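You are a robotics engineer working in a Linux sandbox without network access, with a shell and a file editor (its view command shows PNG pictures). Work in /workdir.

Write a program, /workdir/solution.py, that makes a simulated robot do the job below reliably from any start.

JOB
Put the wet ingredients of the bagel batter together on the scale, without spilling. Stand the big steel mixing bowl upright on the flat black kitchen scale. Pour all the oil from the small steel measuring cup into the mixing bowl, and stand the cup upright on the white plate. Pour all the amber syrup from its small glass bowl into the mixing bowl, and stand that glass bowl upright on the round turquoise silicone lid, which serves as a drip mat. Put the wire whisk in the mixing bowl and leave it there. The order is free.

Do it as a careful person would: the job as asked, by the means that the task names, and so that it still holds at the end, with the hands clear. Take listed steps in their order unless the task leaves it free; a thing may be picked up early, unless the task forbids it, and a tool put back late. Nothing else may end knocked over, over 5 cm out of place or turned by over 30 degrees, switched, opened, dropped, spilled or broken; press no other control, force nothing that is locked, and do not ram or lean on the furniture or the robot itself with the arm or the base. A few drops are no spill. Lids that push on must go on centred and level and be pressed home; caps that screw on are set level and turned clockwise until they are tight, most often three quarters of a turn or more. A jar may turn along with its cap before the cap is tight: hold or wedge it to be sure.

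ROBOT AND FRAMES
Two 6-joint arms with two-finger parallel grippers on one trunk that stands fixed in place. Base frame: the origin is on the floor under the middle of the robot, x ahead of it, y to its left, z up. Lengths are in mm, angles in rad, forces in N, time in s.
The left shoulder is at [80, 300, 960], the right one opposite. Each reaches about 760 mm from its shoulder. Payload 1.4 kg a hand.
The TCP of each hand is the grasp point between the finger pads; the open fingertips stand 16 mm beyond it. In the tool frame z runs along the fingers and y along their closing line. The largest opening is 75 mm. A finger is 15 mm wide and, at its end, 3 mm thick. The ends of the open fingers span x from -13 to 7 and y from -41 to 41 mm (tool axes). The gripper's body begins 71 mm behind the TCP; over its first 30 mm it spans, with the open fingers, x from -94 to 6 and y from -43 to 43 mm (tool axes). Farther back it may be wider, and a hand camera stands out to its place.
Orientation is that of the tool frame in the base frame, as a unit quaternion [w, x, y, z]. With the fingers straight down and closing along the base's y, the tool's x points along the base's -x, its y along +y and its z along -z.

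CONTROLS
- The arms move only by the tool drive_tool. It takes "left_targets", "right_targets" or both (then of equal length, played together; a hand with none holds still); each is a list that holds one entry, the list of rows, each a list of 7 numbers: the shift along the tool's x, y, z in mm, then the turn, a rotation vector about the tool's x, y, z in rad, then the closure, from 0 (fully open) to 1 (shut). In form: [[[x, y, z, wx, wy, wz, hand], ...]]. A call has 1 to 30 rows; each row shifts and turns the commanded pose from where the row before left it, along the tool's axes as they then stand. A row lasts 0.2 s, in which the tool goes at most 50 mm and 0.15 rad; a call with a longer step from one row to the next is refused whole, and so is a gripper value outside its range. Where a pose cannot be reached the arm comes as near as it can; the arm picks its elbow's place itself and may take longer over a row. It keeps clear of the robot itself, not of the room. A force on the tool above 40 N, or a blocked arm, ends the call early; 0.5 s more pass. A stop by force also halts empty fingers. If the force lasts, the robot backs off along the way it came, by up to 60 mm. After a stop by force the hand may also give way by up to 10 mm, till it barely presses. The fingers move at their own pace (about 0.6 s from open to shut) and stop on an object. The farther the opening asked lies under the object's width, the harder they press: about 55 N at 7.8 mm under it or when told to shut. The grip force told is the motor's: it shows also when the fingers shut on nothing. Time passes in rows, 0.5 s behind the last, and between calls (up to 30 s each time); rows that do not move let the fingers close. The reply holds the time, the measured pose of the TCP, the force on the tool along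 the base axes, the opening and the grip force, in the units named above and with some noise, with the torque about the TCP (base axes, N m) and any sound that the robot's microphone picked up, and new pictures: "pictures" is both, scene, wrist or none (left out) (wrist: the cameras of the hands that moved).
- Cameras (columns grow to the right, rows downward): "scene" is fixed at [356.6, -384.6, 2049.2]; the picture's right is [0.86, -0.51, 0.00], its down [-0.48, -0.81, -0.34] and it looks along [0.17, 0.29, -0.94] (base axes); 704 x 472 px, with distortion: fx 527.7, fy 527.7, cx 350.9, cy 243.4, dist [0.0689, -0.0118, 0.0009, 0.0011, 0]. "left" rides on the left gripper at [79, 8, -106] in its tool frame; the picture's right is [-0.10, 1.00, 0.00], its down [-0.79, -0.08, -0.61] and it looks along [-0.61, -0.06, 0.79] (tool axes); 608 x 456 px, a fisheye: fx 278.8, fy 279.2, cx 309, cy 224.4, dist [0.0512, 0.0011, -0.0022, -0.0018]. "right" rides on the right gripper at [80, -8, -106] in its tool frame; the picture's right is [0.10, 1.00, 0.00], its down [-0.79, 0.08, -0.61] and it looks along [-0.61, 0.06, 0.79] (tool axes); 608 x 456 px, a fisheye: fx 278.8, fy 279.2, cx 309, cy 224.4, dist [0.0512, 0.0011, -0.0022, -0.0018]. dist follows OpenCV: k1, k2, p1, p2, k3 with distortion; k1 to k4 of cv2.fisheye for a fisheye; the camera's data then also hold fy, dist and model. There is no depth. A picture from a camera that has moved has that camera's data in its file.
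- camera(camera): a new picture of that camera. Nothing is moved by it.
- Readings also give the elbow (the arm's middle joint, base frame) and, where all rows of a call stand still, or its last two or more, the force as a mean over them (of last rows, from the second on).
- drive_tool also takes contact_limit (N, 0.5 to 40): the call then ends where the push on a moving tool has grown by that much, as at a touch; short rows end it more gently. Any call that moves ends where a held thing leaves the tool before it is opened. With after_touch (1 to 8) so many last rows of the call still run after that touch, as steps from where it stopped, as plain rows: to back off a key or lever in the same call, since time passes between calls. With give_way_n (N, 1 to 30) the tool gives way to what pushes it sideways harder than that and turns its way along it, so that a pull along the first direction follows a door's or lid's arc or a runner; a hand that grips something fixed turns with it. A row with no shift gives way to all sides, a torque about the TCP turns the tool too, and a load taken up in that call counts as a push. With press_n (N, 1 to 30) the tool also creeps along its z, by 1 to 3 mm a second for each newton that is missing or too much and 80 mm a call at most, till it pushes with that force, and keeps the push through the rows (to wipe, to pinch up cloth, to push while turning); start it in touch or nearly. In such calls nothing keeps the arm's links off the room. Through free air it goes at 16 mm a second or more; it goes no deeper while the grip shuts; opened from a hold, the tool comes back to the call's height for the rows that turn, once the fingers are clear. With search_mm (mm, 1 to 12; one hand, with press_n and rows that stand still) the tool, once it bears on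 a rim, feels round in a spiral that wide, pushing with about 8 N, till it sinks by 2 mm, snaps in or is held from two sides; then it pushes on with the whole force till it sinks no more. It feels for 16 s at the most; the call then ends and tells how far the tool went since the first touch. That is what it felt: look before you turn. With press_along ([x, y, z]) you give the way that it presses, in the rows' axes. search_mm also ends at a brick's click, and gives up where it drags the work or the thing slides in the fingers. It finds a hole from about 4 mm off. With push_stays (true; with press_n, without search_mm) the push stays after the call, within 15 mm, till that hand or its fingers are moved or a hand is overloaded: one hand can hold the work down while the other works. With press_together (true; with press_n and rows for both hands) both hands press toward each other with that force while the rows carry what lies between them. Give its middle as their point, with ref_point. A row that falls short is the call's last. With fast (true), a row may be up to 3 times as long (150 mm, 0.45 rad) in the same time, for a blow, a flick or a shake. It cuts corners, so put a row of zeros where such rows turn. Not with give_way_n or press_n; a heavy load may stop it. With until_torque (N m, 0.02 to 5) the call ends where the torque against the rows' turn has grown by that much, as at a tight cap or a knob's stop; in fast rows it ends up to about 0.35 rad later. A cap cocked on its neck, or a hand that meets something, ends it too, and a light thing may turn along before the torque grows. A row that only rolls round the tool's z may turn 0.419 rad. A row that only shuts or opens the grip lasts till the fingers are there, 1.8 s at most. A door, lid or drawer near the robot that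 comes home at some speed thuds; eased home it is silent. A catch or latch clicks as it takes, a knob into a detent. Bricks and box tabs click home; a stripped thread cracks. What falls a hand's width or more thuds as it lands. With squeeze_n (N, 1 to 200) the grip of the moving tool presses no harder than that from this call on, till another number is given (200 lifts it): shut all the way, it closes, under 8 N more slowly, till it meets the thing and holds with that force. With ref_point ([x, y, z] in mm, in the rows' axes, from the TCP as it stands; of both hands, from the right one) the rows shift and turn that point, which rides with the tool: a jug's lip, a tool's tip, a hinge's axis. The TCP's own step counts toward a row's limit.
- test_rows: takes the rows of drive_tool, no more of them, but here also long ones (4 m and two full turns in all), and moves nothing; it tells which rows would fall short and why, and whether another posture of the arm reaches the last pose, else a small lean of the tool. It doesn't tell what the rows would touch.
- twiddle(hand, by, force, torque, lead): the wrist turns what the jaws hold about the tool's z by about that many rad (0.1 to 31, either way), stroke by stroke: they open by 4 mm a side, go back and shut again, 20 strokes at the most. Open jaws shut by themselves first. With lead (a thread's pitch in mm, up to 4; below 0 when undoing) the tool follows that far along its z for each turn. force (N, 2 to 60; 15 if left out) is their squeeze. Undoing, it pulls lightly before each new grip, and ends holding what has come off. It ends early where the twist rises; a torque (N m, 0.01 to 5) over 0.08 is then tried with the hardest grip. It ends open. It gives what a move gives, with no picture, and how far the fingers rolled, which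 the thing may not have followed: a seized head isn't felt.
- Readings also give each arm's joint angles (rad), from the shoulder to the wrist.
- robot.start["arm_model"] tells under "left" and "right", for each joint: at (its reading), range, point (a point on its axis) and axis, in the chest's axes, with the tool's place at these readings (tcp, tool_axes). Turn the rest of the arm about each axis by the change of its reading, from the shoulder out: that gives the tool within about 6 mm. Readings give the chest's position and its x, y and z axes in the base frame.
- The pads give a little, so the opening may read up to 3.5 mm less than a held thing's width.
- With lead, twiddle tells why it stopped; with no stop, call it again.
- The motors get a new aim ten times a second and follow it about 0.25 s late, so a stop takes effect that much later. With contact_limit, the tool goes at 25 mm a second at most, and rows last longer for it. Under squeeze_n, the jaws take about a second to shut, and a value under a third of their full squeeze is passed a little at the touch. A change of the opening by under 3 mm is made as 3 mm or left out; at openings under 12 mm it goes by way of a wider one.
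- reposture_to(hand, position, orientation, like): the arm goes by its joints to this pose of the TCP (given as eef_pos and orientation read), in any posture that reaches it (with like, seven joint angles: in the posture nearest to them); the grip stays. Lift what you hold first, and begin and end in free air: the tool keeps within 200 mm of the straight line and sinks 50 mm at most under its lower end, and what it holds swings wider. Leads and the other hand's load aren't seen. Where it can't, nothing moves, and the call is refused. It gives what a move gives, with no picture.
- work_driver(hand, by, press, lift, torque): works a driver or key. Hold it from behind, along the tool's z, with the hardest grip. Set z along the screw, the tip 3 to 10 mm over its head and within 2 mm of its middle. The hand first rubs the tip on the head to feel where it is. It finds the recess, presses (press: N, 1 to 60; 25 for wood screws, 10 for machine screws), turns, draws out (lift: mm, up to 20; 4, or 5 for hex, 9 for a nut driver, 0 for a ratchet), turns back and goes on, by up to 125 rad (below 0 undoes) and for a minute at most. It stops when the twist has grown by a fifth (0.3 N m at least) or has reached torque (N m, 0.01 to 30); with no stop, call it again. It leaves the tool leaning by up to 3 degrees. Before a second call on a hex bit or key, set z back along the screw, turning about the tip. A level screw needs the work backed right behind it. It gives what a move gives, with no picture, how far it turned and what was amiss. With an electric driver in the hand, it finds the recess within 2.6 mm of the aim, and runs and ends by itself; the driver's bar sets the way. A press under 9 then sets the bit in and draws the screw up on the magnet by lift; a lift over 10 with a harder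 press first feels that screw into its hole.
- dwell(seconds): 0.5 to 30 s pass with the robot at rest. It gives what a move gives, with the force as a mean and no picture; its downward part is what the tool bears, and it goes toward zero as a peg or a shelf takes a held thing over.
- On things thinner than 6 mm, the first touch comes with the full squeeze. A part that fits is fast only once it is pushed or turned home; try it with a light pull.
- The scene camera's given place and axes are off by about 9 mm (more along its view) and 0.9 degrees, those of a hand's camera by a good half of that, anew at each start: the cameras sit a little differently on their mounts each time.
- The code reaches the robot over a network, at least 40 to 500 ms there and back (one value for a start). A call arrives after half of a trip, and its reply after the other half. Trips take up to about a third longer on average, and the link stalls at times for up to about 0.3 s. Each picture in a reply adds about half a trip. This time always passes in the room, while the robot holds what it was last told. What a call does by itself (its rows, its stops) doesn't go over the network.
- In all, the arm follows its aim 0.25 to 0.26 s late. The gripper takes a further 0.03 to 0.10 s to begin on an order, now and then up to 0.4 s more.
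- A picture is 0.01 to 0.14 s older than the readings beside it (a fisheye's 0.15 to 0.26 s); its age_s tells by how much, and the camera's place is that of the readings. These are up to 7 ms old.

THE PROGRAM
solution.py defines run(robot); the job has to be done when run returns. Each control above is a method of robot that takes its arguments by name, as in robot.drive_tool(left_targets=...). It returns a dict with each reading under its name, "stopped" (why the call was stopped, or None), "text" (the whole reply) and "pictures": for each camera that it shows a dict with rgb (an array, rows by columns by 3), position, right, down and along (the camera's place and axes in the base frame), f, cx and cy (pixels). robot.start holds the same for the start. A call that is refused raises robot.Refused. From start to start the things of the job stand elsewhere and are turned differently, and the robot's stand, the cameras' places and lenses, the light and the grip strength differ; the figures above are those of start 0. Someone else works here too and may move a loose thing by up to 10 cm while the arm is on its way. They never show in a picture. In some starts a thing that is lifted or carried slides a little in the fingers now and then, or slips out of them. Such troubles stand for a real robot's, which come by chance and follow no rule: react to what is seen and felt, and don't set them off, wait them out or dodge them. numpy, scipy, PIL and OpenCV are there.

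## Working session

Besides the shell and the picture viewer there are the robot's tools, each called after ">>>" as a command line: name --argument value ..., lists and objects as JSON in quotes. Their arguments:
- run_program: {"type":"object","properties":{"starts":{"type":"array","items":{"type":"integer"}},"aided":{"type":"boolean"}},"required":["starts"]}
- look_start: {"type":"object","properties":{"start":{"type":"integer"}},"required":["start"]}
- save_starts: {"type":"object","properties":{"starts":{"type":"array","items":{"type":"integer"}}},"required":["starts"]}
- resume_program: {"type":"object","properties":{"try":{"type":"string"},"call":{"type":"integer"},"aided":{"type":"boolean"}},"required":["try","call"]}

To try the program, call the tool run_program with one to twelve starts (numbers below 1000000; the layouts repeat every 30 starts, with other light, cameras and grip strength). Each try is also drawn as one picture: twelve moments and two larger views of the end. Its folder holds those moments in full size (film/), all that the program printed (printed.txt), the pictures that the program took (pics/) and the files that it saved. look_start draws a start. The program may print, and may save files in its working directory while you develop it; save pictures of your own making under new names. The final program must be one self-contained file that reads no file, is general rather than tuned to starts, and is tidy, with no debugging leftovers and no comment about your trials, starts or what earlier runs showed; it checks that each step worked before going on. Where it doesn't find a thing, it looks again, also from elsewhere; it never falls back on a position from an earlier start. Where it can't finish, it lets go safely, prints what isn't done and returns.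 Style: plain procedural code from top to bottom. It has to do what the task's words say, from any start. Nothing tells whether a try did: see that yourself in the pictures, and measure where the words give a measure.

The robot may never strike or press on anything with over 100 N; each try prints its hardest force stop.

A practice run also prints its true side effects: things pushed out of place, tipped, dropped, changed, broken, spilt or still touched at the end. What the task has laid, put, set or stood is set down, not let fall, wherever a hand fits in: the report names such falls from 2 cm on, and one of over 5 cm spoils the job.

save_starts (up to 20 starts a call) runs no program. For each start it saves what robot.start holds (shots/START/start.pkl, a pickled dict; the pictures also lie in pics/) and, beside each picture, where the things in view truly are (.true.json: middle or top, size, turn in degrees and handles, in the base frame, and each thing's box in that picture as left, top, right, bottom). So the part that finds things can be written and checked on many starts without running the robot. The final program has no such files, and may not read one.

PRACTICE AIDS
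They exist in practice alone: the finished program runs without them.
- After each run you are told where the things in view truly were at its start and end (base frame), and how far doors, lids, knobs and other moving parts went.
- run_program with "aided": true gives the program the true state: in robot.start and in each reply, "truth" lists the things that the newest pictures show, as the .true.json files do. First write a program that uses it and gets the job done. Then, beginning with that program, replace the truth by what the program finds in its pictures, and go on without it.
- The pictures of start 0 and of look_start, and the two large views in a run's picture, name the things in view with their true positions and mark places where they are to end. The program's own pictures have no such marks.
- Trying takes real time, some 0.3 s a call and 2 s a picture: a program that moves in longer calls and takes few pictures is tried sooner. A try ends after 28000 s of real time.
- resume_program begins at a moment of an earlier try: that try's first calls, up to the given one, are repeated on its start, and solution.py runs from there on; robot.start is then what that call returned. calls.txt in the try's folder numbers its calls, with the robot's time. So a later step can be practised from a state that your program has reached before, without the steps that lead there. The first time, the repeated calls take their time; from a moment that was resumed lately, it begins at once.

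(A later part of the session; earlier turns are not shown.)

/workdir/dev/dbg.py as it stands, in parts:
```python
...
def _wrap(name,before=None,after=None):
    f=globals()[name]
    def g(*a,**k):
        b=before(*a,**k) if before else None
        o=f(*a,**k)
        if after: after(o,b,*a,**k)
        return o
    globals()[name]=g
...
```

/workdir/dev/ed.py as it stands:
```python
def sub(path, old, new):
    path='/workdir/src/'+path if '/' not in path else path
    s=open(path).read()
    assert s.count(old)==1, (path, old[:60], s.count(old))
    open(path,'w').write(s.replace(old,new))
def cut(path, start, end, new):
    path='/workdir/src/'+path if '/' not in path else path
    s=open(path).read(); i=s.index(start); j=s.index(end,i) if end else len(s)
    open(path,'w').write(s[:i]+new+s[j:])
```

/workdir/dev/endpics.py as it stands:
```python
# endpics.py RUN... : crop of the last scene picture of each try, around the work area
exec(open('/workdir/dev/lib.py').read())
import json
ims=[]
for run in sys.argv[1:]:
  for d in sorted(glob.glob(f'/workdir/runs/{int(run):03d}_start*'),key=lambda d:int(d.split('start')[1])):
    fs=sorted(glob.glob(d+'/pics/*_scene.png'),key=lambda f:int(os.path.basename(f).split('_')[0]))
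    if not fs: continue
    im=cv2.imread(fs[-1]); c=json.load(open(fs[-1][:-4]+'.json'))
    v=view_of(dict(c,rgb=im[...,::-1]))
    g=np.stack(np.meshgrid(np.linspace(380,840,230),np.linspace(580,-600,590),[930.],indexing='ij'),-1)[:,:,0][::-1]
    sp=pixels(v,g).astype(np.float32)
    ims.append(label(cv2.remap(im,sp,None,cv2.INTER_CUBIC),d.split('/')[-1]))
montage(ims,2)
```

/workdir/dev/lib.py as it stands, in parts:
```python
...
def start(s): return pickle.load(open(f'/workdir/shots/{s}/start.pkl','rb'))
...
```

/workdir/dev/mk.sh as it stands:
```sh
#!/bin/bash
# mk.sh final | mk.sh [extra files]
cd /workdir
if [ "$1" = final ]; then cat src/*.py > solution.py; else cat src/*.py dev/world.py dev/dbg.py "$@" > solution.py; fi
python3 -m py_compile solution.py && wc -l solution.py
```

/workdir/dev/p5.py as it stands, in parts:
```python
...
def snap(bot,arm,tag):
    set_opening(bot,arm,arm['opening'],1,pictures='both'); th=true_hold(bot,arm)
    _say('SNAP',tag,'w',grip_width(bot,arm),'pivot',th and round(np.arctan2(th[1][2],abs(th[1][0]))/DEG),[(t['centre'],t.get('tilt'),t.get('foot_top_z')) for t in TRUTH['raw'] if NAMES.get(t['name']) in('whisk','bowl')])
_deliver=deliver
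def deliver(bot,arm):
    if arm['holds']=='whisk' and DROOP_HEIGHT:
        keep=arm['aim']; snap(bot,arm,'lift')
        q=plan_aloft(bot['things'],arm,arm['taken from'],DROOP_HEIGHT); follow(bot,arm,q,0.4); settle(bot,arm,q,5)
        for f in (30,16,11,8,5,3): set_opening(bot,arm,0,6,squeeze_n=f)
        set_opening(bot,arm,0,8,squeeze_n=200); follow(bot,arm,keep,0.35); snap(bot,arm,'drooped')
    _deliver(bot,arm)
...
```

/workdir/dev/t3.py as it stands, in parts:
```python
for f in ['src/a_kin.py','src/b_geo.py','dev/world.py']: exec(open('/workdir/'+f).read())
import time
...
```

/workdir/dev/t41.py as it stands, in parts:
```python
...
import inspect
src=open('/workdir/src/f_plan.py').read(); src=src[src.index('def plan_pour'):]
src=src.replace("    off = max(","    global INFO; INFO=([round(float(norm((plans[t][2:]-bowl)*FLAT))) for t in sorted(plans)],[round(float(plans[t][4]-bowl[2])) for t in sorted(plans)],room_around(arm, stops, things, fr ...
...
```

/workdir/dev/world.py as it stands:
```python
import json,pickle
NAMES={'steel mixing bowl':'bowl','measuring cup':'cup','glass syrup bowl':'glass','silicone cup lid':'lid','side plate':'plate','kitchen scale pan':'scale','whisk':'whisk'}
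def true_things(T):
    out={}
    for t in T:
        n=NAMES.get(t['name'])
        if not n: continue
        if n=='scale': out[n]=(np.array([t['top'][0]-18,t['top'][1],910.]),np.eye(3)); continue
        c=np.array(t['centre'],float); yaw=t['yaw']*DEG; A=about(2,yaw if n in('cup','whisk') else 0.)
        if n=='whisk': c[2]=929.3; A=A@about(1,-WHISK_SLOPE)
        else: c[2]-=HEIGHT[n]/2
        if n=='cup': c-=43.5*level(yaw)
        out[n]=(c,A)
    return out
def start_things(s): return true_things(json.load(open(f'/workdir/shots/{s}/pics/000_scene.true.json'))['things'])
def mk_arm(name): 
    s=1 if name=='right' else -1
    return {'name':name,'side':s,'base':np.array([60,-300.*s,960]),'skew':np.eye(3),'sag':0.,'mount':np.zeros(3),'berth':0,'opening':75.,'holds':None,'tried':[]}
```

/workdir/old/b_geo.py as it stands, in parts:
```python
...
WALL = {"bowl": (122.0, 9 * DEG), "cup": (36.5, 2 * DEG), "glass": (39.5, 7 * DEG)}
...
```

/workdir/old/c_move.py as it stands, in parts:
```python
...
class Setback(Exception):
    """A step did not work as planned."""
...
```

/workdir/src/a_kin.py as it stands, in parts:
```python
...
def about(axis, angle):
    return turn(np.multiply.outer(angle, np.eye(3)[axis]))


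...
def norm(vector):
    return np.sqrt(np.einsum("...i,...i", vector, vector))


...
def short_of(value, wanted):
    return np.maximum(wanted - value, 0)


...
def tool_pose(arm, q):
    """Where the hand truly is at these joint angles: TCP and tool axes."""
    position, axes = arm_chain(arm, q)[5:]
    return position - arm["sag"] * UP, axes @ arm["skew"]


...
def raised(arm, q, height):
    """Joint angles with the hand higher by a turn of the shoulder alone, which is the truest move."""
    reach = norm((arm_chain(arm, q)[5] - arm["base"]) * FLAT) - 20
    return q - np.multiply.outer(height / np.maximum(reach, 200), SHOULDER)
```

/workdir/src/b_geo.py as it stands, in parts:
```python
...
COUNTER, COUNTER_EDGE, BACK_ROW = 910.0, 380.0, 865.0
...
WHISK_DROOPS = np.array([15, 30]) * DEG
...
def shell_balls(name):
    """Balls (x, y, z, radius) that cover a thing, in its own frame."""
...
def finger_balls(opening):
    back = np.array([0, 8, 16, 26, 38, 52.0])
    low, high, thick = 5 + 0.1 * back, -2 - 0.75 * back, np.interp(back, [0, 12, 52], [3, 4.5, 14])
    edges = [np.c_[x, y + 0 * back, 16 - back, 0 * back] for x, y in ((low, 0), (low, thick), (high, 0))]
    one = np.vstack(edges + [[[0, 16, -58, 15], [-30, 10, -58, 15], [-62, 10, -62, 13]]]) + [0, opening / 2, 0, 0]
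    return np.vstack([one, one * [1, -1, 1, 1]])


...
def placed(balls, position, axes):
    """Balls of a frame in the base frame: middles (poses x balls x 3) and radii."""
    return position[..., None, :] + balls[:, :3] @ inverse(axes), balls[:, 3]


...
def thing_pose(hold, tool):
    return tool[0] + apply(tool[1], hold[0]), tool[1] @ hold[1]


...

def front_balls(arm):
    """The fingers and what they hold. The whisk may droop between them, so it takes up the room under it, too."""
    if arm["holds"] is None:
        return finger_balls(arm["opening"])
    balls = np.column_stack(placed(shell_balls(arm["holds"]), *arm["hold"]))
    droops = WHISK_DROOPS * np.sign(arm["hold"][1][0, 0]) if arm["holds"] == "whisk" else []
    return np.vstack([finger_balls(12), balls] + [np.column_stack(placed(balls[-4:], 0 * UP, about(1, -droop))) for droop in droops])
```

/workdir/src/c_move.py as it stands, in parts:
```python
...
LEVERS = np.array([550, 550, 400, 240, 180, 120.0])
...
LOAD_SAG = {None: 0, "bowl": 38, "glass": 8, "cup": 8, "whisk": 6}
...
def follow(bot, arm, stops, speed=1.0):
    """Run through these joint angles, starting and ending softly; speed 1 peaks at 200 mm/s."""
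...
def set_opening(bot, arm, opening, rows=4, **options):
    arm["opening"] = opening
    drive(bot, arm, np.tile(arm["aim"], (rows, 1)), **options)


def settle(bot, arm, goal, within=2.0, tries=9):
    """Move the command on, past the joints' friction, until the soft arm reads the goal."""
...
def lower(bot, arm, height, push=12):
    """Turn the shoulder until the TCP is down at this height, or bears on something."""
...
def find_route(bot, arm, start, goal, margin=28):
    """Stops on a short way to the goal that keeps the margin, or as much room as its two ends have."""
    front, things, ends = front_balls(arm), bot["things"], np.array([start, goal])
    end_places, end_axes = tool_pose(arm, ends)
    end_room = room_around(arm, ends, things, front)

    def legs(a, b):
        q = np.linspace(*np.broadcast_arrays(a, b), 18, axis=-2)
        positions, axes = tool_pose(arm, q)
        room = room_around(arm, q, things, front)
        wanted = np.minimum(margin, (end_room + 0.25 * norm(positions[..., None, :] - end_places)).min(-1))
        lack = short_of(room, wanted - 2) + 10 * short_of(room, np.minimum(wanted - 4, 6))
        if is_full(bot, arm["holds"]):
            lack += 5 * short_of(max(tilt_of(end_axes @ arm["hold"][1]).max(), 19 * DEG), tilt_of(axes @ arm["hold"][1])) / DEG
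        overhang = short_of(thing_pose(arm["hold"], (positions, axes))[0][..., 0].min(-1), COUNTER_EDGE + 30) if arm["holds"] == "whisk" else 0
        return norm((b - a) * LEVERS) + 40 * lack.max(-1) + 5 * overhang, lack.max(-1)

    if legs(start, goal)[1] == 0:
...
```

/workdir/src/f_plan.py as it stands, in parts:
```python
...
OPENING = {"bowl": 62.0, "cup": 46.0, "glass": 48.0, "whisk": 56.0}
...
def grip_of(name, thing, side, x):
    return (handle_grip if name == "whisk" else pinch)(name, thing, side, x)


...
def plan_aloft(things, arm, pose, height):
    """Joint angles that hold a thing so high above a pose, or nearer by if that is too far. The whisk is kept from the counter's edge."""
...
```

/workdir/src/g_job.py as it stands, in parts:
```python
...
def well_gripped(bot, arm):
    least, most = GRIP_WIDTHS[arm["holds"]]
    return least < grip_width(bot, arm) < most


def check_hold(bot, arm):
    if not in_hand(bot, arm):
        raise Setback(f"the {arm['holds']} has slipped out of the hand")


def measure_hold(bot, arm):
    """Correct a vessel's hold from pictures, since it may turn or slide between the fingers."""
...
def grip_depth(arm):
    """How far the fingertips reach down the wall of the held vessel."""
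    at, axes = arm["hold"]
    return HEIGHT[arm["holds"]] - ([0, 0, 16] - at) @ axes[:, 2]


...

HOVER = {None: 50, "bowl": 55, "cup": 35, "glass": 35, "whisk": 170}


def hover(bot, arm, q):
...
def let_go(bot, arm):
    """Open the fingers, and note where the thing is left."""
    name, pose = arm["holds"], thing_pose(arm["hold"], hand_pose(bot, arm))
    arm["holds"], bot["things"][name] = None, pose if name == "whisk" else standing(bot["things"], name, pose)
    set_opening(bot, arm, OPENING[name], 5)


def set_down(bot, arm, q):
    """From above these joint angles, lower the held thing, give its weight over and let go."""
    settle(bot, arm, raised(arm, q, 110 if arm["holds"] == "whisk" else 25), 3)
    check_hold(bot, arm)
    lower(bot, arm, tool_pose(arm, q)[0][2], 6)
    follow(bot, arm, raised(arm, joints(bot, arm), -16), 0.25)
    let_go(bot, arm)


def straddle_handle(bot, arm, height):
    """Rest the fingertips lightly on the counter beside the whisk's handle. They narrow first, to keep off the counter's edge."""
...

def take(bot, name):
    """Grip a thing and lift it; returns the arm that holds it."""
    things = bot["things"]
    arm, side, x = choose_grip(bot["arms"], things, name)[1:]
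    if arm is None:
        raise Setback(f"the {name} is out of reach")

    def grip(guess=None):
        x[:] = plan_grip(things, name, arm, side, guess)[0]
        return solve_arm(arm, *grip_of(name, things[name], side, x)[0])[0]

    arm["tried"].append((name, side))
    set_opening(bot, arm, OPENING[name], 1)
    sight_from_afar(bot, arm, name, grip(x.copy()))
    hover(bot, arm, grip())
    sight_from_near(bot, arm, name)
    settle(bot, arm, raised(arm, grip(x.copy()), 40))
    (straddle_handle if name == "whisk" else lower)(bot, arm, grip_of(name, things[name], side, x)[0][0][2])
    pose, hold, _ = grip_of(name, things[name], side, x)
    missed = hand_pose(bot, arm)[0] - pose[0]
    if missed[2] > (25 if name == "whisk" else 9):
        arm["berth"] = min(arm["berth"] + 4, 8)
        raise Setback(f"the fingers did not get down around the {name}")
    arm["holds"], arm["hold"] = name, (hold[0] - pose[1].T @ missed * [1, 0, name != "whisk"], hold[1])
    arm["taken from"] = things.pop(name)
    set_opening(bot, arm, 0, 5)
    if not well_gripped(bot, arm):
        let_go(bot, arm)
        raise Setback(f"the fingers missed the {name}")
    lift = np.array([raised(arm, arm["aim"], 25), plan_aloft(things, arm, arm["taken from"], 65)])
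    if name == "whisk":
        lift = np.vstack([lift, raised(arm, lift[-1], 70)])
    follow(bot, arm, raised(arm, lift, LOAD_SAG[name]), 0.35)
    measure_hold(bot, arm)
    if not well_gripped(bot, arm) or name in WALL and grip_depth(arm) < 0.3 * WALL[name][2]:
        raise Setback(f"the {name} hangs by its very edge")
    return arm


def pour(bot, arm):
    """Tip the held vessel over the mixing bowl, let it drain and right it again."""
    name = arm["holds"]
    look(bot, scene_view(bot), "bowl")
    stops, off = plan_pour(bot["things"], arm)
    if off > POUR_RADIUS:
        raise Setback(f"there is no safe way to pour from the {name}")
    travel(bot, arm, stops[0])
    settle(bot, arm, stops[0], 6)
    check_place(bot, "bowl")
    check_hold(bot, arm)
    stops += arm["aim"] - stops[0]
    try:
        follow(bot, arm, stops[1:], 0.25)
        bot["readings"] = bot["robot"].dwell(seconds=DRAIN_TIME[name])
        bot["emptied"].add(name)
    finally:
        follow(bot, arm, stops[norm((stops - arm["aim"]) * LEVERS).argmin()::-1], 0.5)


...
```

```bash
cd /workdir; python3 - <<'E'
exec(open('dev/ed.py').read())
sub('g_job.py','''    check_hold(bot, arm)
    lower(bot, arm, tool_pose(arm, q)[0][2], 6)
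''','''    if arm["holds"] == "whisk":
        set_opening(bot, arm, 0, 5, squeeze_n=HINGE_SQUEEZE)
    check_hold(bot, arm)
    lower(bot, arm, tool_pose(arm, q)[0][2], 6)
''')
sub('g_job.py','''    set_opening(bot, arm, OPENING[name], 5)
''','''    set_opening(bot, arm, OPENING[name], 5, squeeze_n=FULL_SQUEEZE)
''')
sub('g_job.py','''"whisk": 170}
''','''"whisk": 170}
FULL_SQUEEZE, HINGE_SQUEEZE = 200, 12  # N; held softly, a drooping whisk rights itself on the bowl's floor
''')
E
cat >> dev/p5.py <<'E'
def _seed(o,b,r):
    T=true_things(r.start.get('truth') or [])
    if 'bowl' in T and T['bowl'][0][2]>915: o['things'].update(bowl=T['bowl'],scale=T['scale'])
_wrap('new_bot',after=_seed)
E
sed -i "s/_say('SNAP',tag,'w',grip_width(bot,arm),/_say('SNAP',tag,'w',grip_width(bot,arm),bot['readings'][arm['name']+'_gripper_force'],/" dev/p5.py
sed 's/=HH/=75/' dev/p5.py > /tmp/p5.py; dev/mk.sh /tmp/p5.py
```

```text
1580 solution.py
```

>>> resume_program --try "063_start307" --call 44 --aided true

```text
start 307: the program ran to its end; ended at 250 s after 69 calls; force stops 0; side effects: none; picture: runs/067_start307/film.png
truly, at the start (base frame, mm): steel mixing bowl middle [510.0, -320.0, 972.0], turned -90.0 degrees; kitchen scale pan top [628.0, -60.0, 928.0], turned -90.0 degrees; measuring cup middle [732.0, 160.0, 936.0], turned 0.0 degrees; side plate middle [491.0, 325.0, 920.0], turned -32.0 degrees; glass syrup bowl middle [801.0, -219.0, 935.0], turned -14.0 degrees; silicone cup lid middle [720.0, -350.0, 920.0], turned -90.0 degrees; whisk middle [412.0, -18.0, 937.0], turned 93.0 degrees; baking unit top drawer middle [609.0, 250.0, 723.0], slid to 0.0 (shut 0.0, open 380.0)
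truly, at the end (base frame, mm): steel mixing bowl middle [636.0, -55.0, 990.0], turned -22.0 degrees; kitchen scale pan top [628.0, -60.0, 928.0], turned -90.0 degrees; measuring cup middle [732.0, 160.0, 936.0], turned 0.0 degrees; side plate middle [491.0, 325.0, 920.0], turned -32.0 degrees; glass syrup bowl middle [801.0, -219.0, 935.0], turned -14.0 degrees; silicone cup lid middle [720.0, -350.0, 920.0], turned -90.0 degrees; whisk middle [605.0, -4.0, 1026.0], turned -39.0 degrees
truly, parts that move: baking unit top drawer slides from 0 (shut) to 380 (open) mm: 0 at the start, 0 to 0 on the way, 0 at the end; kitchen scale tare button slides from 0 (shut) to 2 (open) mm: -0 at the start, -0 to -0 on the way, -0 at the end; bowl cupboard drawer slides from 0 (shut) to 380 (open) mm: 0 at the start, 0 to 0 on the way, 0 at the end
[250] All four steps are done.
```

>>> resume_program --try "063_start305" --call 50 --aided true

```text
start 305: the program ran to its end; ended at 354 s after 98 calls; force stops 0; side effects: none; picture: runs/068_start305/film.png
truly, at the start (base frame, mm): steel mixing bowl middle [486.0, -289.0, 972.0], turned 10.0 degrees; kitchen scale pan top [628.0, 40.0, 928.0], turned -90.0 degrees; measuring cup middle [732.0, 260.0, 936.0], turned 0.0 degrees; side plate middle [485.0, 362.0, 920.0], turned 150.0 degrees; glass syrup bowl middle [802.0, -104.0, 935.0], turned -173.0 degrees; silicone cup lid middle [722.0, -278.0, 920.0], turned 98.0 degrees; whisk middle [425.0, 27.0, 937.0], turned -79.0 degrees; kitchen scale tare button middle [524.0, -15.0, 929.0], slid to -0.0 (shut 0.0, open 2.0); kitchen scale middle [610.0, 40.0, 919.0], turned -90.0 degrees; baking unit top drawer middle [609.0, 350.0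, 723.0], slid to 0.0 (shut 0.0, open 380.0)
truly, at the end (base frame, mm): steel mixing bowl middle [637.0, 50.0, 990.0], turned 62.0 degrees; kitchen scale pan top [628.0, 40.0, 928.0], turned -90.0 degrees; measuring cup middle [732.0, 260.0, 936.0], turned 0.0 degrees; side plate middle [485.0, 362.0, 920.0], turned 150.0 degrees; glass syrup bowl middle [802.0, -104.0, 935.0], turned -173.0 degrees; silicone cup lid middle [722.0, -278.0, 920.0], turned 98.0 degrees; whisk middle [643.0, 110.0, 1020.0], turned -82.0 degrees
truly, parts that move: kitchen scale tare button slides from 0 (shut) to 2 (open) mm: -0 at the start, -0 to -0 on the way, -0 at the end; baking unit top drawer slides from 0 (shut) to 380 (open) mm: 0 at the start, 0 to 0 on the way, 0 at the end
[184] Setback: the left arm: stopped in row 8 (left hand): the held thing left the tool; the commanded pose is now the measured one
[354] All four steps are done.
```

>>> resume_program --try "063_start4" --call 46 --aided true

```text
start 4: the program ran to its end; ended at 235 s after 69 calls; force stops 0; side effects: none; picture: runs/069_start4/film.png
truly, at the start (base frame, mm): steel mixing bowl middle [510.0, -220.0, 972.0], turned -90.0 degrees; kitchen scale pan top [628.0, 40.0, 928.0], turned -90.0 degrees; measuring cup middle [732.0, 260.0, 936.0], turned 0.0 degrees; side plate middle [480.0, 415.0, 920.0], turned -82.0 degrees; glass syrup bowl middle [788.0, -106.0, 935.0], turned 5.0 degrees; silicone cup lid middle [715.0, -274.0, 920.0], turned -8.0 degrees; whisk middle [440.0, 50.0, 937.0], turned 90.0 degrees; baking unit top drawer middle [609.0, 350.0, 723.0], slid to 0.0 (shut 0.0, open 380.0); bowl cupboard drawer middle [609.0, -275.0, 734.0],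 slid to 0.0 (shut 0.0, open 380.0); kitchen scale tare button middle [524.0, -15.0, 929.0], slid to -0.0 (shut 0.0, open 2.0); kitchen scale middle [610.0, 40.0, 919.0], turned -90.0 degrees
truly, at the end (base frame, mm): steel mixing bowl middle [627.0, 44.0, 990.0], turned -90.0 degrees; measuring cup middle [732.0, 260.0, 936.0], turned 0.0 degrees; side plate middle [520.0, 327.0, 920.0], turned -84.0 degrees; glass syrup bowl middle [788.0, -106.0, 935.0], turned 5.0 degrees; silicone cup lid middle [715.0, -274.0, 920.0], turned -8.0 degrees; whisk middle [624.0, -17.0, 1019.0], turned 74.0 degrees
truly, parts that move: baking unit top drawer slides from 0 (shut) to 380 (open) mm: 0 at the start, 0 to 0 on the way, 0 at the end; bowl cupboard drawer slides from 0 (shut) to 380 (open) mm: 0 at the start, 0 to 0 on the way, 0 at the end; kitchen scale tare button slides from 0 (shut) to 2 (open) mm: -0 at the start, -0 to -0 on the way, -0 at the end
[235] All four steps are done.
```

```bash
cd /workdir; for r in 067_start307 068_start305 069_start4; do echo == $r; grep -a "SNAP\|GRIP\|PRINT\|STOP\|TRUE MOVE\|lower\|sight" runs/$r/dbg.txt | cut -c1-190; done
```

```text
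== 067_start307
[115.1] GRIP whisk 19.4 right -1 [ -3.  -1. 124.  25.]
[154.6]   lower 4 calls, left -0.1 lag 4.3
[166.6] SNAP lift w 19.5 59.0 pivot -2 [([635.0, -55.0, 990.0], 0, [928.0, 1053.0]), ([423.0, -28.0, 1080.0], 10, [1043.0, 1118.0])]
[185.4] SNAP drooped w 19.7 55.5 pivot 20 [([635.0, -55.0, 990.0], 0, [928.0, 1053.0]), ([432.0, -28.0, 1039.0], 20, [963.0, 1115.0])]
[192.9]   sight bowl 0.53 shift [18. -5.  0.] skew [-3.8  1.  -0.5] sag -5.0 err [ 8. -1.  0.]
[234.2]   lower 9 calls, left 1.5 lag 11.9
[235.9] SNAP before release w 20.2 13.5 pivot 6 [([636.0, -54.0, 991.0], 0, [928.0, 1053.0]), ([604.0, 10.0, 1029.0], 72, [908.0, 1151.0])]
[237.8]   ** TRUE MOVE whisk [  1. -14.   0.] to [605.  -4. 929.] {'yaw': -39.0, 'tilt': 68, 'foot_top_z': [908.0, 1143.0]}
[238.6] SNAP after release w 56.2 0.0 pivot 0 [([636.0, -55.0, 990.0], 0, [928.0, 1053.0]), ([605.0, -4.0, 1026.0], 68, [908.0, 1143.0])]
[250.2] PRINT All four steps are done.
== 068_start305
[132.1] GRIP whisk 24.7 left 1 [-18.   2.  -8.  15.]
[172.1]   lower 3 calls, left -1.2 lag 2.6
[180.6] STOPPED drive_tool stopped in row 8 (left hand): the held thing left the tool; the commanded pose is now the measured one
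[184.3] PRINT Setback: the left arm: stopped in row 8 (left hand): the held thing left the tool; the commanded pose is now the measured one
[185.2] SNAP before release w 0.0 40.9 pivot 13 [([637.0, 50.0, 990.0], 0, [928.0, 1053.0]), ([434.0, 30.0, 937.0], 0, [910.0, 963.0])]
[188.6] SNAP after release w 56.6 0.1 pivot 13 [([637.0, 50.0, 990.0], 0, [928.0, 1053.0]), ([434.0, 30.0, 937.0], 0, [910.0, 963.0])]
[197.7] GRIP whisk 22.4 left -1 [-5. -3. -0.  7.]
[240.4]   lower 4 calls, left 0.1 lag 3.8
[253.4] SNAP lift w 20.0 53.1 pivot 0 [([637.0, 50.0, 990.0], 0, [928.0, 1053.0]), ([437.0, 31.0, 1079.0], 10, [1041.0, 1117.0])]
[273.9] SNAP drooped w 20.0 48.7 pivot 24 [([637.0, 50.0, 990.0], 0, [928.0, 1053.0]), ([446.0, 36.0, 1039.0], 23, [960.0, 1119.0])]
[295.9]   sight bowl 0.49 shift [13. 19.  0.] skew [-6.   1.  -1.6] sag -6.5 err [13.  8.  0.]
[337.7]   lower 8 calls, left -1.4 lag 4.2
[340.2] SNAP before release w 20.4 12.9 pivot 7 [([637.0, 50.0, 991.0], 0, [927.0, 1054.0]), ([661.0, 116.0, 1029.0], 69, [910.0, 1149.0])]
[342.4]   ** TRUE MOVE whisk [-18.  -6.   0.] to [643. 110. 929.] {'yaw': -82.0, 'tilt': 104, 'foot_top_z': [910.0, 1130.0]}
[343.4] SNAP after release w 56.2 0.1 pivot 5 [([637.0, 50.0, 990.0], 0, [928.0, 1053.0]), ([643.0, 110.0, 1020.0], 104, [910.0, 1130.0])]
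[354.0] PRINT All four steps are done.
== 069_start4
[115.8] GRIP whisk 22.2 right -1 [ -7.   3. -24.  49.]
[154.7]   lower 6 calls, left -4.5 lag 3.5
[166.6] SNAP lift w 19.9 51.2 pivot 3 [([627.0, 44.0, 990.0], 0, [928.0, 1053.0]), ([438.0, 37.0, 1076.0], 9, [1040.0, 1111.0])]
[185.0] SNAP drooped w 19.9 47.7 pivot 25 [([627.0, 44.0, 990.0], 0, [928.0, 1053.0]), ([445.0, 38.0, 1032.0], 21, [954.0, 1109.0])]
[192.2]   sight bowl 0.56 shift [ 2. 10.  0.] skew [ 1.3 -0.2  0.4] sag 4.6 err [ 2. -1.  0.]
[220.7]   lower 7 calls, left 6.8 lag 12.3
[222.7] SNAP before release w 20.2 11.5 pivot 11 [([627.0, 44.0, 990.0], 0, [928.0, 1053.0]), ([643.0, -26.0, 1029.0], 65, [907.0, 1151.0])]
[224.5]   ** TRUE MOVE whisk [-19.   9.   0.] to [624. -17. 929.] {'yaw': 74.0, 'tilt': 109, 'foot_top_z': [910.0, 1127.0]}
[225.2] SNAP after release w 56.3 0.2 pivot 11 [([627.0, 44.0, 990.0], 0, [928.0, 1053.0]), ([624.0, -17.0, 1019.0], 109, [910.0, 1127.0])]
[235.2] PRINT All four steps are done.
```

```bash
cd /workdir; sed 's/=HH/=135/' dev/p5.py > /tmp/p5.py; sed -i "s/follow(bot,arm,keep,0.35); snap/follow(bot,arm,raised(arm,arm['aim'],10),0.35); snap/" /tmp/p5.py; dev/mk.sh /tmp/p5.py
```

```text
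1580 solution.py
```

>>> resume_program --try "063_start307" --call 44 --aided true

```text
start 307: the program ran to its end; ended at 344 s after 115 calls; force stops 0; side effects: none; picture: runs/070_start307/film.png
truly, at the start (base frame, mm): steel mixing bowl middle [510.0, -320.0, 972.0], turned -90.0 degrees; kitchen scale pan top [628.0, -60.0, 928.0], turned -90.0 degrees; measuring cup middle [732.0, 160.0, 936.0], turned 0.0 degrees; side plate middle [491.0, 325.0, 920.0], turned -32.0 degrees; glass syrup bowl middle [801.0, -219.0, 935.0], turned -14.0 degrees; silicone cup lid middle [720.0, -350.0, 920.0], turned -90.0 degrees; whisk middle [412.0, -18.0, 937.0], turned 93.0 degrees; baking unit top drawer middle [609.0, 250.0, 723.0], slid to 0.0 (shut 0.0, open 380.0)
truly, at the end (base frame, mm): steel mixing bowl middle [635.0, -55.0, 990.0], turned -20.0 degrees; kitchen scale pan top [628.0, -60.0, 928.0], turned -90.0 degrees; measuring cup middle [732.0, 160.0, 936.0], turned 0.0 degrees; side plate middle [491.0, 325.0, 920.0], turned -32.0 degrees; glass syrup bowl middle [801.0, -219.0, 935.0], turned -14.0 degrees; silicone cup lid middle [720.0, -350.0, 920.0], turned -90.0 degrees; whisk middle [645.0, -109.0, 1026.0], turned 89.0 degrees
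truly, parts that move: baking unit top drawer slides from 0 (shut) to 380 (open) mm: 0 at the start, 0 to 0 on the way, 0 at the end; kitchen scale tare button slides from 0 (shut) to 2 (open) mm: -0 at the start, -0 to -0 on the way, -0 at the end; bowl cupboard drawer slides from 0 (shut) to 380 (open) mm: 0 at the start, 0 to 0 on the way, 0 at the end
[162] Setback: the right arm: stopped in row 9 (right hand): the held thing left the tool; the commanded pose is now the measured one
[218] Setback: the right arm: stopped in row 9 (right hand): the held thing left the tool; the commanded pose is now the measured one
[344] All four steps are done.
```

>>> resume_program --try "063_start4" --call 46 --aided true

```text
start 4: the program ran to its end; ended at 236 s after 73 calls; force stops 0; side effects: none; picture: runs/071_start4/film.png
truly, at the start (base frame, mm): steel mixing bowl middle [510.0, -220.0, 972.0], turned -90.0 degrees; kitchen scale pan top [628.0, 40.0, 928.0], turned -90.0 degrees; measuring cup middle [732.0, 260.0, 936.0], turned 0.0 degrees; side plate middle [480.0, 415.0, 920.0], turned -82.0 degrees; glass syrup bowl middle [788.0, -106.0, 935.0], turned 5.0 degrees; silicone cup lid middle [715.0, -274.0, 920.0], turned -8.0 degrees; whisk middle [440.0, 50.0, 937.0], turned 90.0 degrees; baking unit top drawer middle [609.0, 350.0, 723.0], slid to 0.0 (shut 0.0, open 380.0); bowl cupboard drawer middle [609.0, -275.0, 734.0], slid to 0.0 (shut 0.0, open 380.0); kitchen scale tare button middle [524.0, -15.0, 929.0], slid to -0.0 (shut 0.0, open 2.0); kitchen scale middle [610.0, 40.0, 919.0], turned -90.0 degrees
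truly, at the end (base frame, mm): steel mixing bowl middle [628.0, 42.0, 990.0], turned -87.0 degrees; kitchen scale pan top [628.0, 40.0, 928.0], turned -90.0 degrees; measuring cup middle [732.0, 260.0, 936.0], turned 0.0 degrees; side plate middle [520.0, 327.0, 920.0], turned -84.0 degrees; glass syrup bowl middle [788.0, -106.0, 935.0], turned 5.0 degrees; silicone cup lid middle [715.0, -274.0, 920.0], turned -8.0 degrees; whisk middle [630.0, -20.0, 1020.0], turned 77.0 degrees
truly, parts that move: baking unit top drawer slides from 0 (shut) to 380 (open) mm: 0 at the start, 0 to 0 on the way, 0 at the end; bowl cupboard drawer slides from 0 (shut) to 380 (open) mm: 0 at the start, 0 to 0 on the way, 0 at the end; kitchen scale tare button slides from 0 (shut) to 2 (open) mm: -0 at the start, -0 to -0 on the way, -0 at the end
[236] All four steps are done.
```

```bash
cd /workdir; for r in 070_start307 071_start4; do echo == $r; grep -a "SNAP\|GRIP\|PRINT\|STOP\|TRUE MOVE\|lower\|sight" runs/$r/dbg.txt | cut -c1-190; done
```

```text
== 070_start307
[115.1] GRIP whisk 19.4 right -1 [ -3.  -1. -17.  55.]
[151.5]   lower 4 calls, left -1.0 lag 2.8
[158.9] STOPPED drive_tool stopped in row 9 (right hand): the held thing left the tool; the commanded pose is now the measured one
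[162.5] PRINT Setback: the right arm: stopped in row 9 (right hand): the held thing left the tool; the commanded pose is now the measured one
[163.3] SNAP before release w 0.0 45.1 pivot -4 [([635.0, -55.0, 990.0], 0, [928.0, 1053.0]), ([426.0, -27.0, 937.0], 0, [910.0, 963.0])]
[166.2] SNAP after release w 56.5 0.2 pivot -4 [([635.0, -55.0, 990.0], 0, [928.0, 1053.0]), ([426.0, -27.0, 937.0], 0, [910.0, 963.0])]
[173.5] GRIP whisk 22.4 right -1 [ -2.  -2. -22.  37.]
[207.2]   lower 4 calls, left -0.4 lag 3.4
[214.5] STOPPED drive_tool stopped in row 9 (right hand): the held thing left the tool; the commanded pose is now the measured one
[218.0] PRINT Setback: the right arm: stopped in row 9 (right hand): the held thing left the tool; the commanded pose is now the measured one
[218.8] SNAP before release w 0.0 40.2 pivot -1 [([635.0, -55.0, 990.0], 0, [928.0, 1053.0]), ([453.0, -35.0, 935.0], 54, [893.0, 978.0])]
[221.7] SNAP after release w 56.2 0.0 pivot -1 [([635.0, -55.0, 990.0], 0, [928.0, 1053.0]), ([453.0, -35.0, 935.0], 54, [893.0, 978.0])]
[229.1] GRIP whisk 23.6 right 1 [-15.  -2. -63.  59.]
[262.4]   lower 3 calls, left 0.4 lag 4.7
[275.1] SNAP lift w 19.4 58.8 pivot 12 [([635.0, -55.0, 990.0], 0, [928.0, 1053.0]), ([436.0, -42.0, 1076.0], 44, [1026.0, 1125.0])]
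[292.6] SNAP drooped w 19.5 54.5 pivot 12 [([635.0, -55.0, 990.0], 0, [928.0, 1053.0]), ([458.0, -39.0, 1073.0], 52, [1032.0, 1115.0])]
[302.4]   sight bowl 0.57 shift [ 19. -13.   0.] skew [ 3.2  1.3 -0.7] sag -9.7 err [10. -9.  0.]
[327.6]   lower 6 calls, left -1.3 lag -4.1
[330.1] SNAP before release w 19.8 14.5 pivot 16 [([636.0, -57.0, 992.0], 2, [923.0, 1060.0]), ([658.0, -123.0, 1030.0], 43, [911.0, 1148.0])]
[332.0]   ** TRUE MOVE whisk [-13.  14.   0.] to [ 645. -109.  929.] {'yaw': 89.0, 'tilt': 41, 'foot_top_z': [910.0, 1141.0]}
[332.9] SNAP after release w 55.8 0.0 pivot 14 [([635.0, -55.0, 990.0], 0, [928.0, 1053.0]), ([645.0, -109.0, 1026.0], 41, [910.0, 1141.0])]
[344.3] PRINT All four steps are done.
== 071_start4
[115.8] GRIP whisk 23.3 right -1 [ -6.  -1.  52. -24.]
[148.6]   lower 4 calls, left 0.1 lag 4.9
[160.3] SNAP lift w 19.9 50.4 pivot 4 [([627.0, 44.0, 990.0], 0, [928.0, 1053.0]), ([436.0, 36.0, 1074.0], 8, [1038.0, 1109.0])]
[178.6] SNAP drooped w 19.6 47.7 pivot 39 [([627.0, 44.0, 990.0], 0, [928.0, 1053.0]), ([448.0, -16.0, 1005.0], 35, [900.0, 1110.0])]
[185.6]   sight bowl 0.55 shift [-1. 12.  0.] skew [1.5 0.  0.8] sag 3.5 err [-1.  1.  0.]
[221.7]   lower 9 calls, left 4.2 lag 16.3
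[223.8] SNAP before release w 20.2 12.4 pivot 9 [([629.0, 41.0, 991.0], 0, [928.0, 1054.0]), ([645.0, -24.0, 1028.0], 62, [907.0, 1148.0])]
[225.7]   ** TRUE MOVE whisk [-15.   4.   0.] to [630. -20. 929.] {'yaw': 77.0, 'tilt': 101, 'foot_top_z': [912.0, 1127.0]}
[226.4] SNAP after release w 56.0 0.0 pivot 9 [([628.0, 42.0, 990.0], 0, [928.0, 1053.0]), ([630.0, -20.0, 1020.0], 101, [912.0, 1127.0])]
[236.3] PRINT All four steps are done.
```

```bash
cd /workdir; python3 - <<'E'
exec(open('dev/ed.py').read())
sub('g_job.py','''    (straddle_handle if name == "whisk" else lower)(bot, arm, grip_of(name, things[name], side, x)[0][0][2])
    pose, hold, _ = grip_of(name, things[name], side, x)
''','''    height = grip_of(name, things[name], side, x)[0][0][2]
    if name == "whisk":
        straddle_handle(bot, arm, height)
    else:
        lower(bot, arm, height)
    pose, hold, _ = grip_of(name, things[name], side, x)
''')
cut('g_job.py','    lift = np.array([raised(arm, arm["aim"], 25)','def pour(','''    lift(bot, arm)
    return arm


''')
sub('g_job.py','def take(bot, name):','''def lift(bot, arm):
    """Raise what has been gripped, the whisk high enough to droop freely, and make sure that it is held well."""
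    name, aloft = arm["holds"], plan_aloft(bot["things"], arm, arm["taken from"], 65)
    stops = [raised(arm, arm["aim"], 25), aloft] + [raised(arm, aloft, 70)] * (name == "whisk")
    follow(bot, arm, raised(arm, np.array(stops), LOAD_SAG[name]), 0.35)
    measure_hold(bot, arm)
    if not well_gripped(bot, arm) or name in WALL and grip_depth(arm) < 0.3 * WALL[name][2]:
        raise Setback(f"the {name} hangs by its very edge")


def take(bot, name):''')
sub('g_job.py','''    settle(bot, arm, raised(arm, q, 110 if arm["holds"] == "whisk" else 25), 3)
    if arm["holds"] == "whisk":
        set_opening(bot, arm, 0, 5, squeeze_n=HINGE_SQUEEZE)
''','''    if arm["holds"] == "whisk":
        settle(bot, arm, raised(arm, q, 110), 3)
        set_opening(bot, arm, 0, 5, squeeze_n=HINGE_SQUEEZE)
    else:
        settle(bot, arm, raised(arm, q, 25), 3)
''')
cut('b_geo.py','def front_balls(arm):',None,'''def front_balls(arm):
    """The fingers and what they hold. The whisk may droop between them, so its wires take up the room under it, too."""
    if arm["holds"] is None:
        return finger_balls(arm["opening"])
    held = np.column_stack(placed(shell_balls(arm["holds"]), *arm["hold"]))
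    droops = -WHISK_DROOPS * np.sign(arm["hold"][1][0, 0]) if arm["holds"] == "whisk" else []
    drooping = [np.column_stack(placed(held[-4:], np.zeros(3), about(1, droop))) for droop in droops]
    return np.vstack([finger_balls(12), held] + drooping)
''')
sub('c_move.py','''        overhang = short_of(thing_pose(arm["hold"], (positions, axes))[0][..., 0].min(-1), COUNTER_EDGE + 30) if arm["holds"] == "whisk" else 0
        return norm((b - a) * LEVERS) + 40 * lack.max(-1) + 5 * overhang, lack.max(-1)
''','''        cost = norm((b - a) * LEVERS) + 40 * lack.max(-1)
        if arm["holds"] == "whisk":
            cost += 5 * short_of(thing_pose(arm["hold"], (positions, axes))[0][..., 0].min(-1), COUNTER_EDGE + 30)
        return cost, lack.max(-1)
''')
sub('c_move.py','''    """Stops on a short way to the goal that keeps the margin, or as much room as its two ends have."""''','''    """Stops on a short way to the goal that keeps the margin, or as much room as its two ends have.

    The whisk is carried over the counter rather than over the floor.
    """''')
E
diff <(cat old/v21/*.py) <(cat src/*.py); dev/mk.sh final; python3 dev/endpics.py 53
```

```text
171c171
< WHISK_HANDLE, WHISK_GRIP, WHISK_BALLOON = np.array([[-76, 0, 0], [-106, 0, 0], [117, 0, 0.0]])
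---
> WHISK_HANDLE, WHISK_GRIP, WHISK_BALLOON = np.array([[-76, 0, 0], [-95, 0, 0], [117, 0, 0.0]])
172a173
> WHISK_DROOPS = np.array([15, 30]) * DEG
320c321
<     """The fingers and what they hold."""
---
>     """The fingers and what they hold. The whisk may droop between them, so its wires take up the room under it, too."""
323c324,327
<     return np.vstack([finger_balls(12), np.column_stack(placed(shell_balls(arm["holds"]), *arm["hold"]))])
---
>     held = np.column_stack(placed(shell_balls(arm["holds"]), *arm["hold"]))
>     droops = -WHISK_DROOPS * np.sign(arm["hold"][1][0, 0]) if arm["holds"] == "whisk" else []
>     drooping = [np.column_stack(placed(held[-4:], np.zeros(3), about(1, droop))) for droop in droops]
>     return np.vstack([finger_balls(12), held] + drooping)
437c441,444
<     """Stops on a short way to the goal that keeps the margin, or as much room as its two ends have."""
---
>     """Stops on a short way to the goal that keeps the margin, or as much room as its two ends have.
> 
>     The whisk is carried over the counter rather than over the floor.
>     """
450c457,460
<         return norm((b - a) * LEVERS) + 40 * lack.max(-1), lack.max(-1)
---
>         cost = norm((b - a) * LEVERS) + 40 * lack.max(-1)
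>         if arm["holds"] == "whisk":
>             cost += 5 * short_of(thing_pose(arm["hold"], (positions, axes))[0][..., 0].min(-1), COUNTER_EDGE + 30)
>         return cost, lack.max(-1)
1020c1030
<     """Joint angles that hold a thing upright so high above a pose, or nearer by if that is too far."""
---
>     """Joint angles that hold a thing so high above a pose, or nearer by if that is too far. The whisk is kept from the counter's edge."""
1024c1034,1036
<         return q, cost + 4 * short_of(gap(*placed(shell_balls(arm["holds"]), *goal), things, False), min(height, 15))
---
>         middles, radii = placed(shell_balls(arm["holds"]), *goal)
>         brink = short_of(middles[..., 0].min(-1), COUNTER_EDGE + 60) * (arm["holds"] == "whisk")
>         return q, cost + 0.3 * brink + 4 * short_of(gap(middles, radii, things, False), np.clip(height, 8, 15))
1223a1236,1238
> HOVER = {None: 50, "bowl": 55, "cup": 35, "glass": 35, "whisk": 170}
> FULL_SQUEEZE, HINGE_SQUEEZE = 200, 12  # N; held softly, a drooping whisk rights itself on the bowl's floor
> 
1226,1228c1241,1242
<     height = {None: 50, "bowl": 55}.get(arm["holds"], 35)
<     travel(bot, arm, raised(arm, q, height + 5))
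<     settle(bot, arm, raised(arm, q, height), 4)
---
>     travel(bot, arm, raised(arm, q, HOVER[arm["holds"]] + 5))
>     settle(bot, arm, raised(arm, q, HOVER[arm["holds"]]), 4)
1235c1249
<     set_opening(bot, arm, OPENING[name], 5)
---
>     set_opening(bot, arm, OPENING[name], 5, squeeze_n=FULL_SQUEEZE)
1239,1240c1253,1258
<     """From just above these joint angles, lower the held thing, give its weight over and let go."""
<     settle(bot, arm, raised(arm, q, 25), 3)
---
>     """From above these joint angles, lower the held thing, give its weight over and let go."""
>     if arm["holds"] == "whisk":
>         settle(bot, arm, raised(arm, q, 110), 3)
>         set_opening(bot, arm, 0, 5, squeeze_n=HINGE_SQUEEZE)
>     else:
>         settle(bot, arm, raised(arm, q, 25), 3)
1246a1265,1283
> def straddle_handle(bot, arm, height):
>     """Rest the fingertips lightly on the counter beside the whisk's handle. They narrow first, to keep off the counter's edge."""
>     lower(bot, arm, height + 9)
>     sight_whisk(bot, arm, 0.35, 20)
>     set_opening(bot, arm, 30)
>     follow(bot, arm, raised(arm, arm["aim"], -20), 0.2)
>     follow(bot, arm, joints(bot, arm), 0.3)
> 
> 
> def lift(bot, arm):
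>     """Raise what has been gripped, the whisk high enough to droop freely, and make sure that it is held well."""
>     name, aloft = arm["holds"], plan_aloft(bot["things"], arm, arm["taken from"], 65)
>     stops = [raised(arm, arm["aim"], 25), aloft] + [raised(arm, aloft, 70)] * (name == "whisk")
>     follow(bot, arm, raised(arm, np.array(stops), LOAD_SAG[name]), 0.35)
>     measure_hold(bot, arm)
>     if not well_gripped(bot, arm) or name in WALL and grip_depth(arm) < 0.3 * WALL[name][2]:
>         raise Setback(f"the {name} hangs by its very edge")
> 
> 
1264c1301
<     lower(bot, arm, grip_of(name, things[name], side, x)[0][0][2] - 25 * (name == "whisk"))
---
>     height = grip_of(name, things[name], side, x)[0][0][2]
1266c1303,1305
<         sight_whisk(bot, arm, 0.35, 20)
---
>         straddle_handle(bot, arm, height)
>     else:
>         lower(bot, arm, height)
1278,1282c1317
<     lift = np.array([raised(arm, arm["aim"], 25), plan_aloft(things, arm, arm["taken from"], 65)])
<     follow(bot, arm, raised(arm, lift, LOAD_SAG[name]), 0.35)
<     measure_hold(bot, arm)
<     if not well_gripped(bot, arm) or name in WALL and grip_depth(arm) < 0.3 * WALL[name][2]:
<         raise Setback(f"the {name} hangs by its very edge")
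---
>     lift(bot, arm)
1326,1327c1361,1362
<     """Empty the held thing if it is to pour, and put it in its place; both are tried up to three times."""
<     for _ in range(3):
---
>     """Empty the held thing if it is to pour, and put it in its place. A vessel gets three tries; the whisk is gripped anew for each."""
>     for _ in range(1 if arm["holds"] == "whisk" else 3):
1454 solution.py
```

View /workdir/dev/m0.png

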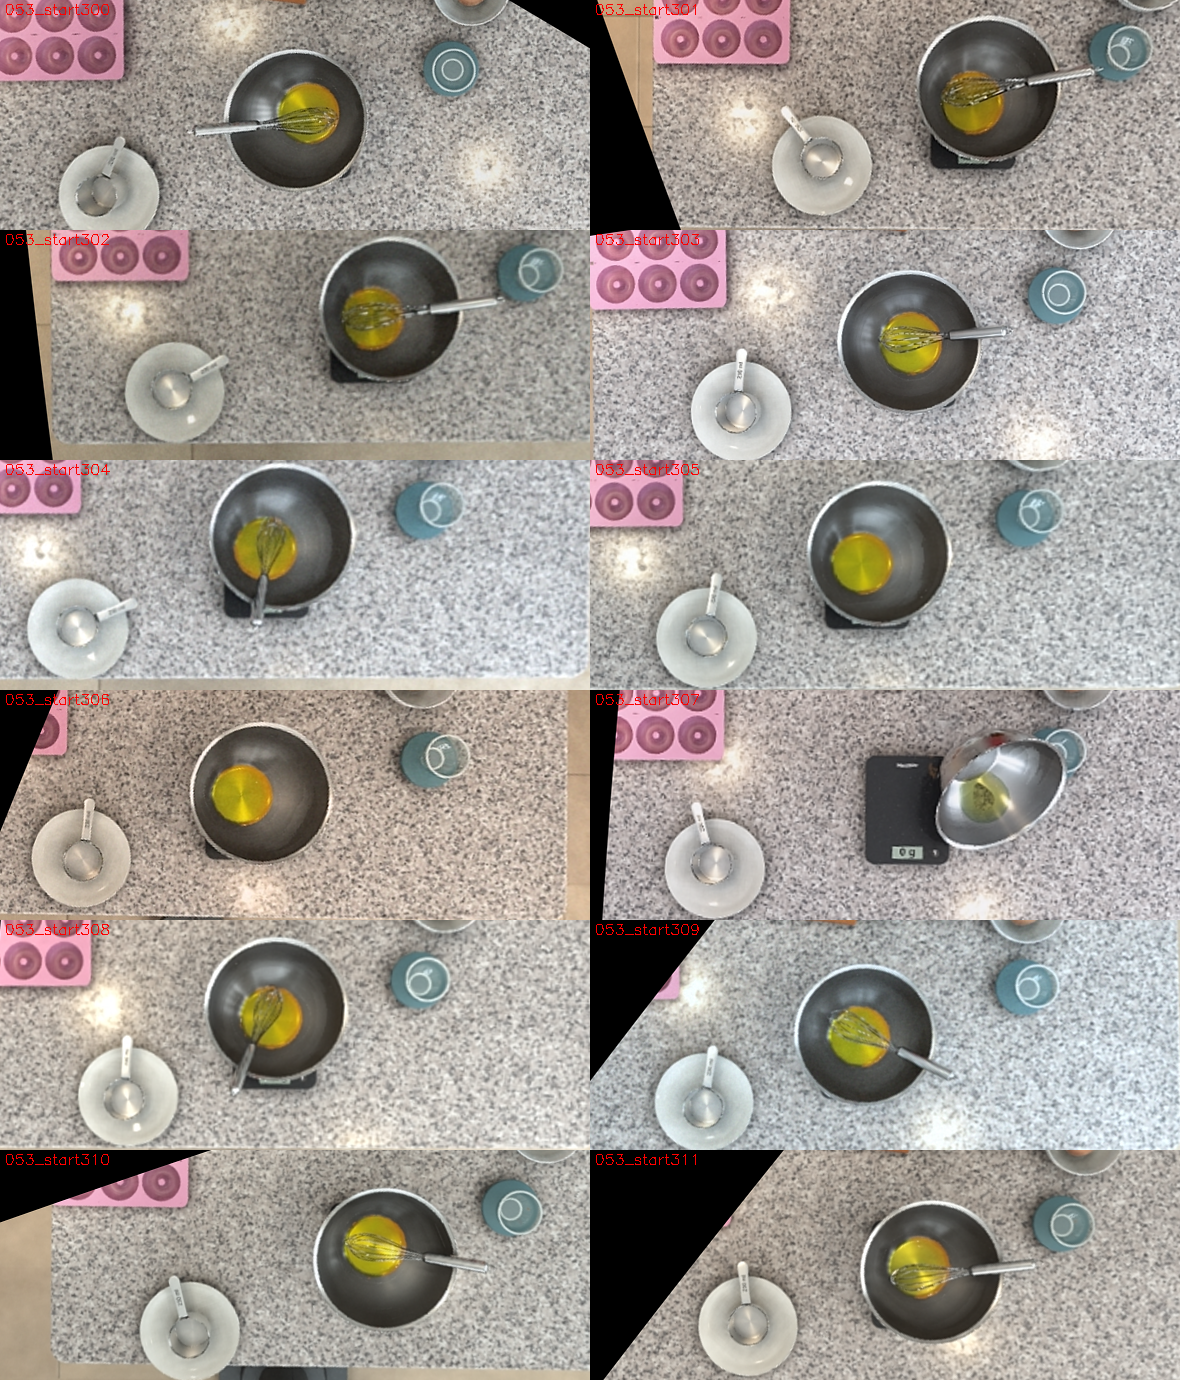

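```bash
cd /workdir; python3 - <<'E'
exec(open('dev/ed.py').read())
sub('f_plan.py','np.clip(height, 8, 15))','min(height, 15))')
E
dev/mk.sh final; cp solution.py old/final_v22.py; mkdir -p old/v22; cp src/*.py old/v22/; python3 -m pyflakes solution.py 2>/dev/null; awk 'length>140' solution.py | wc -l
```

```text
1454 solution.py
0
```

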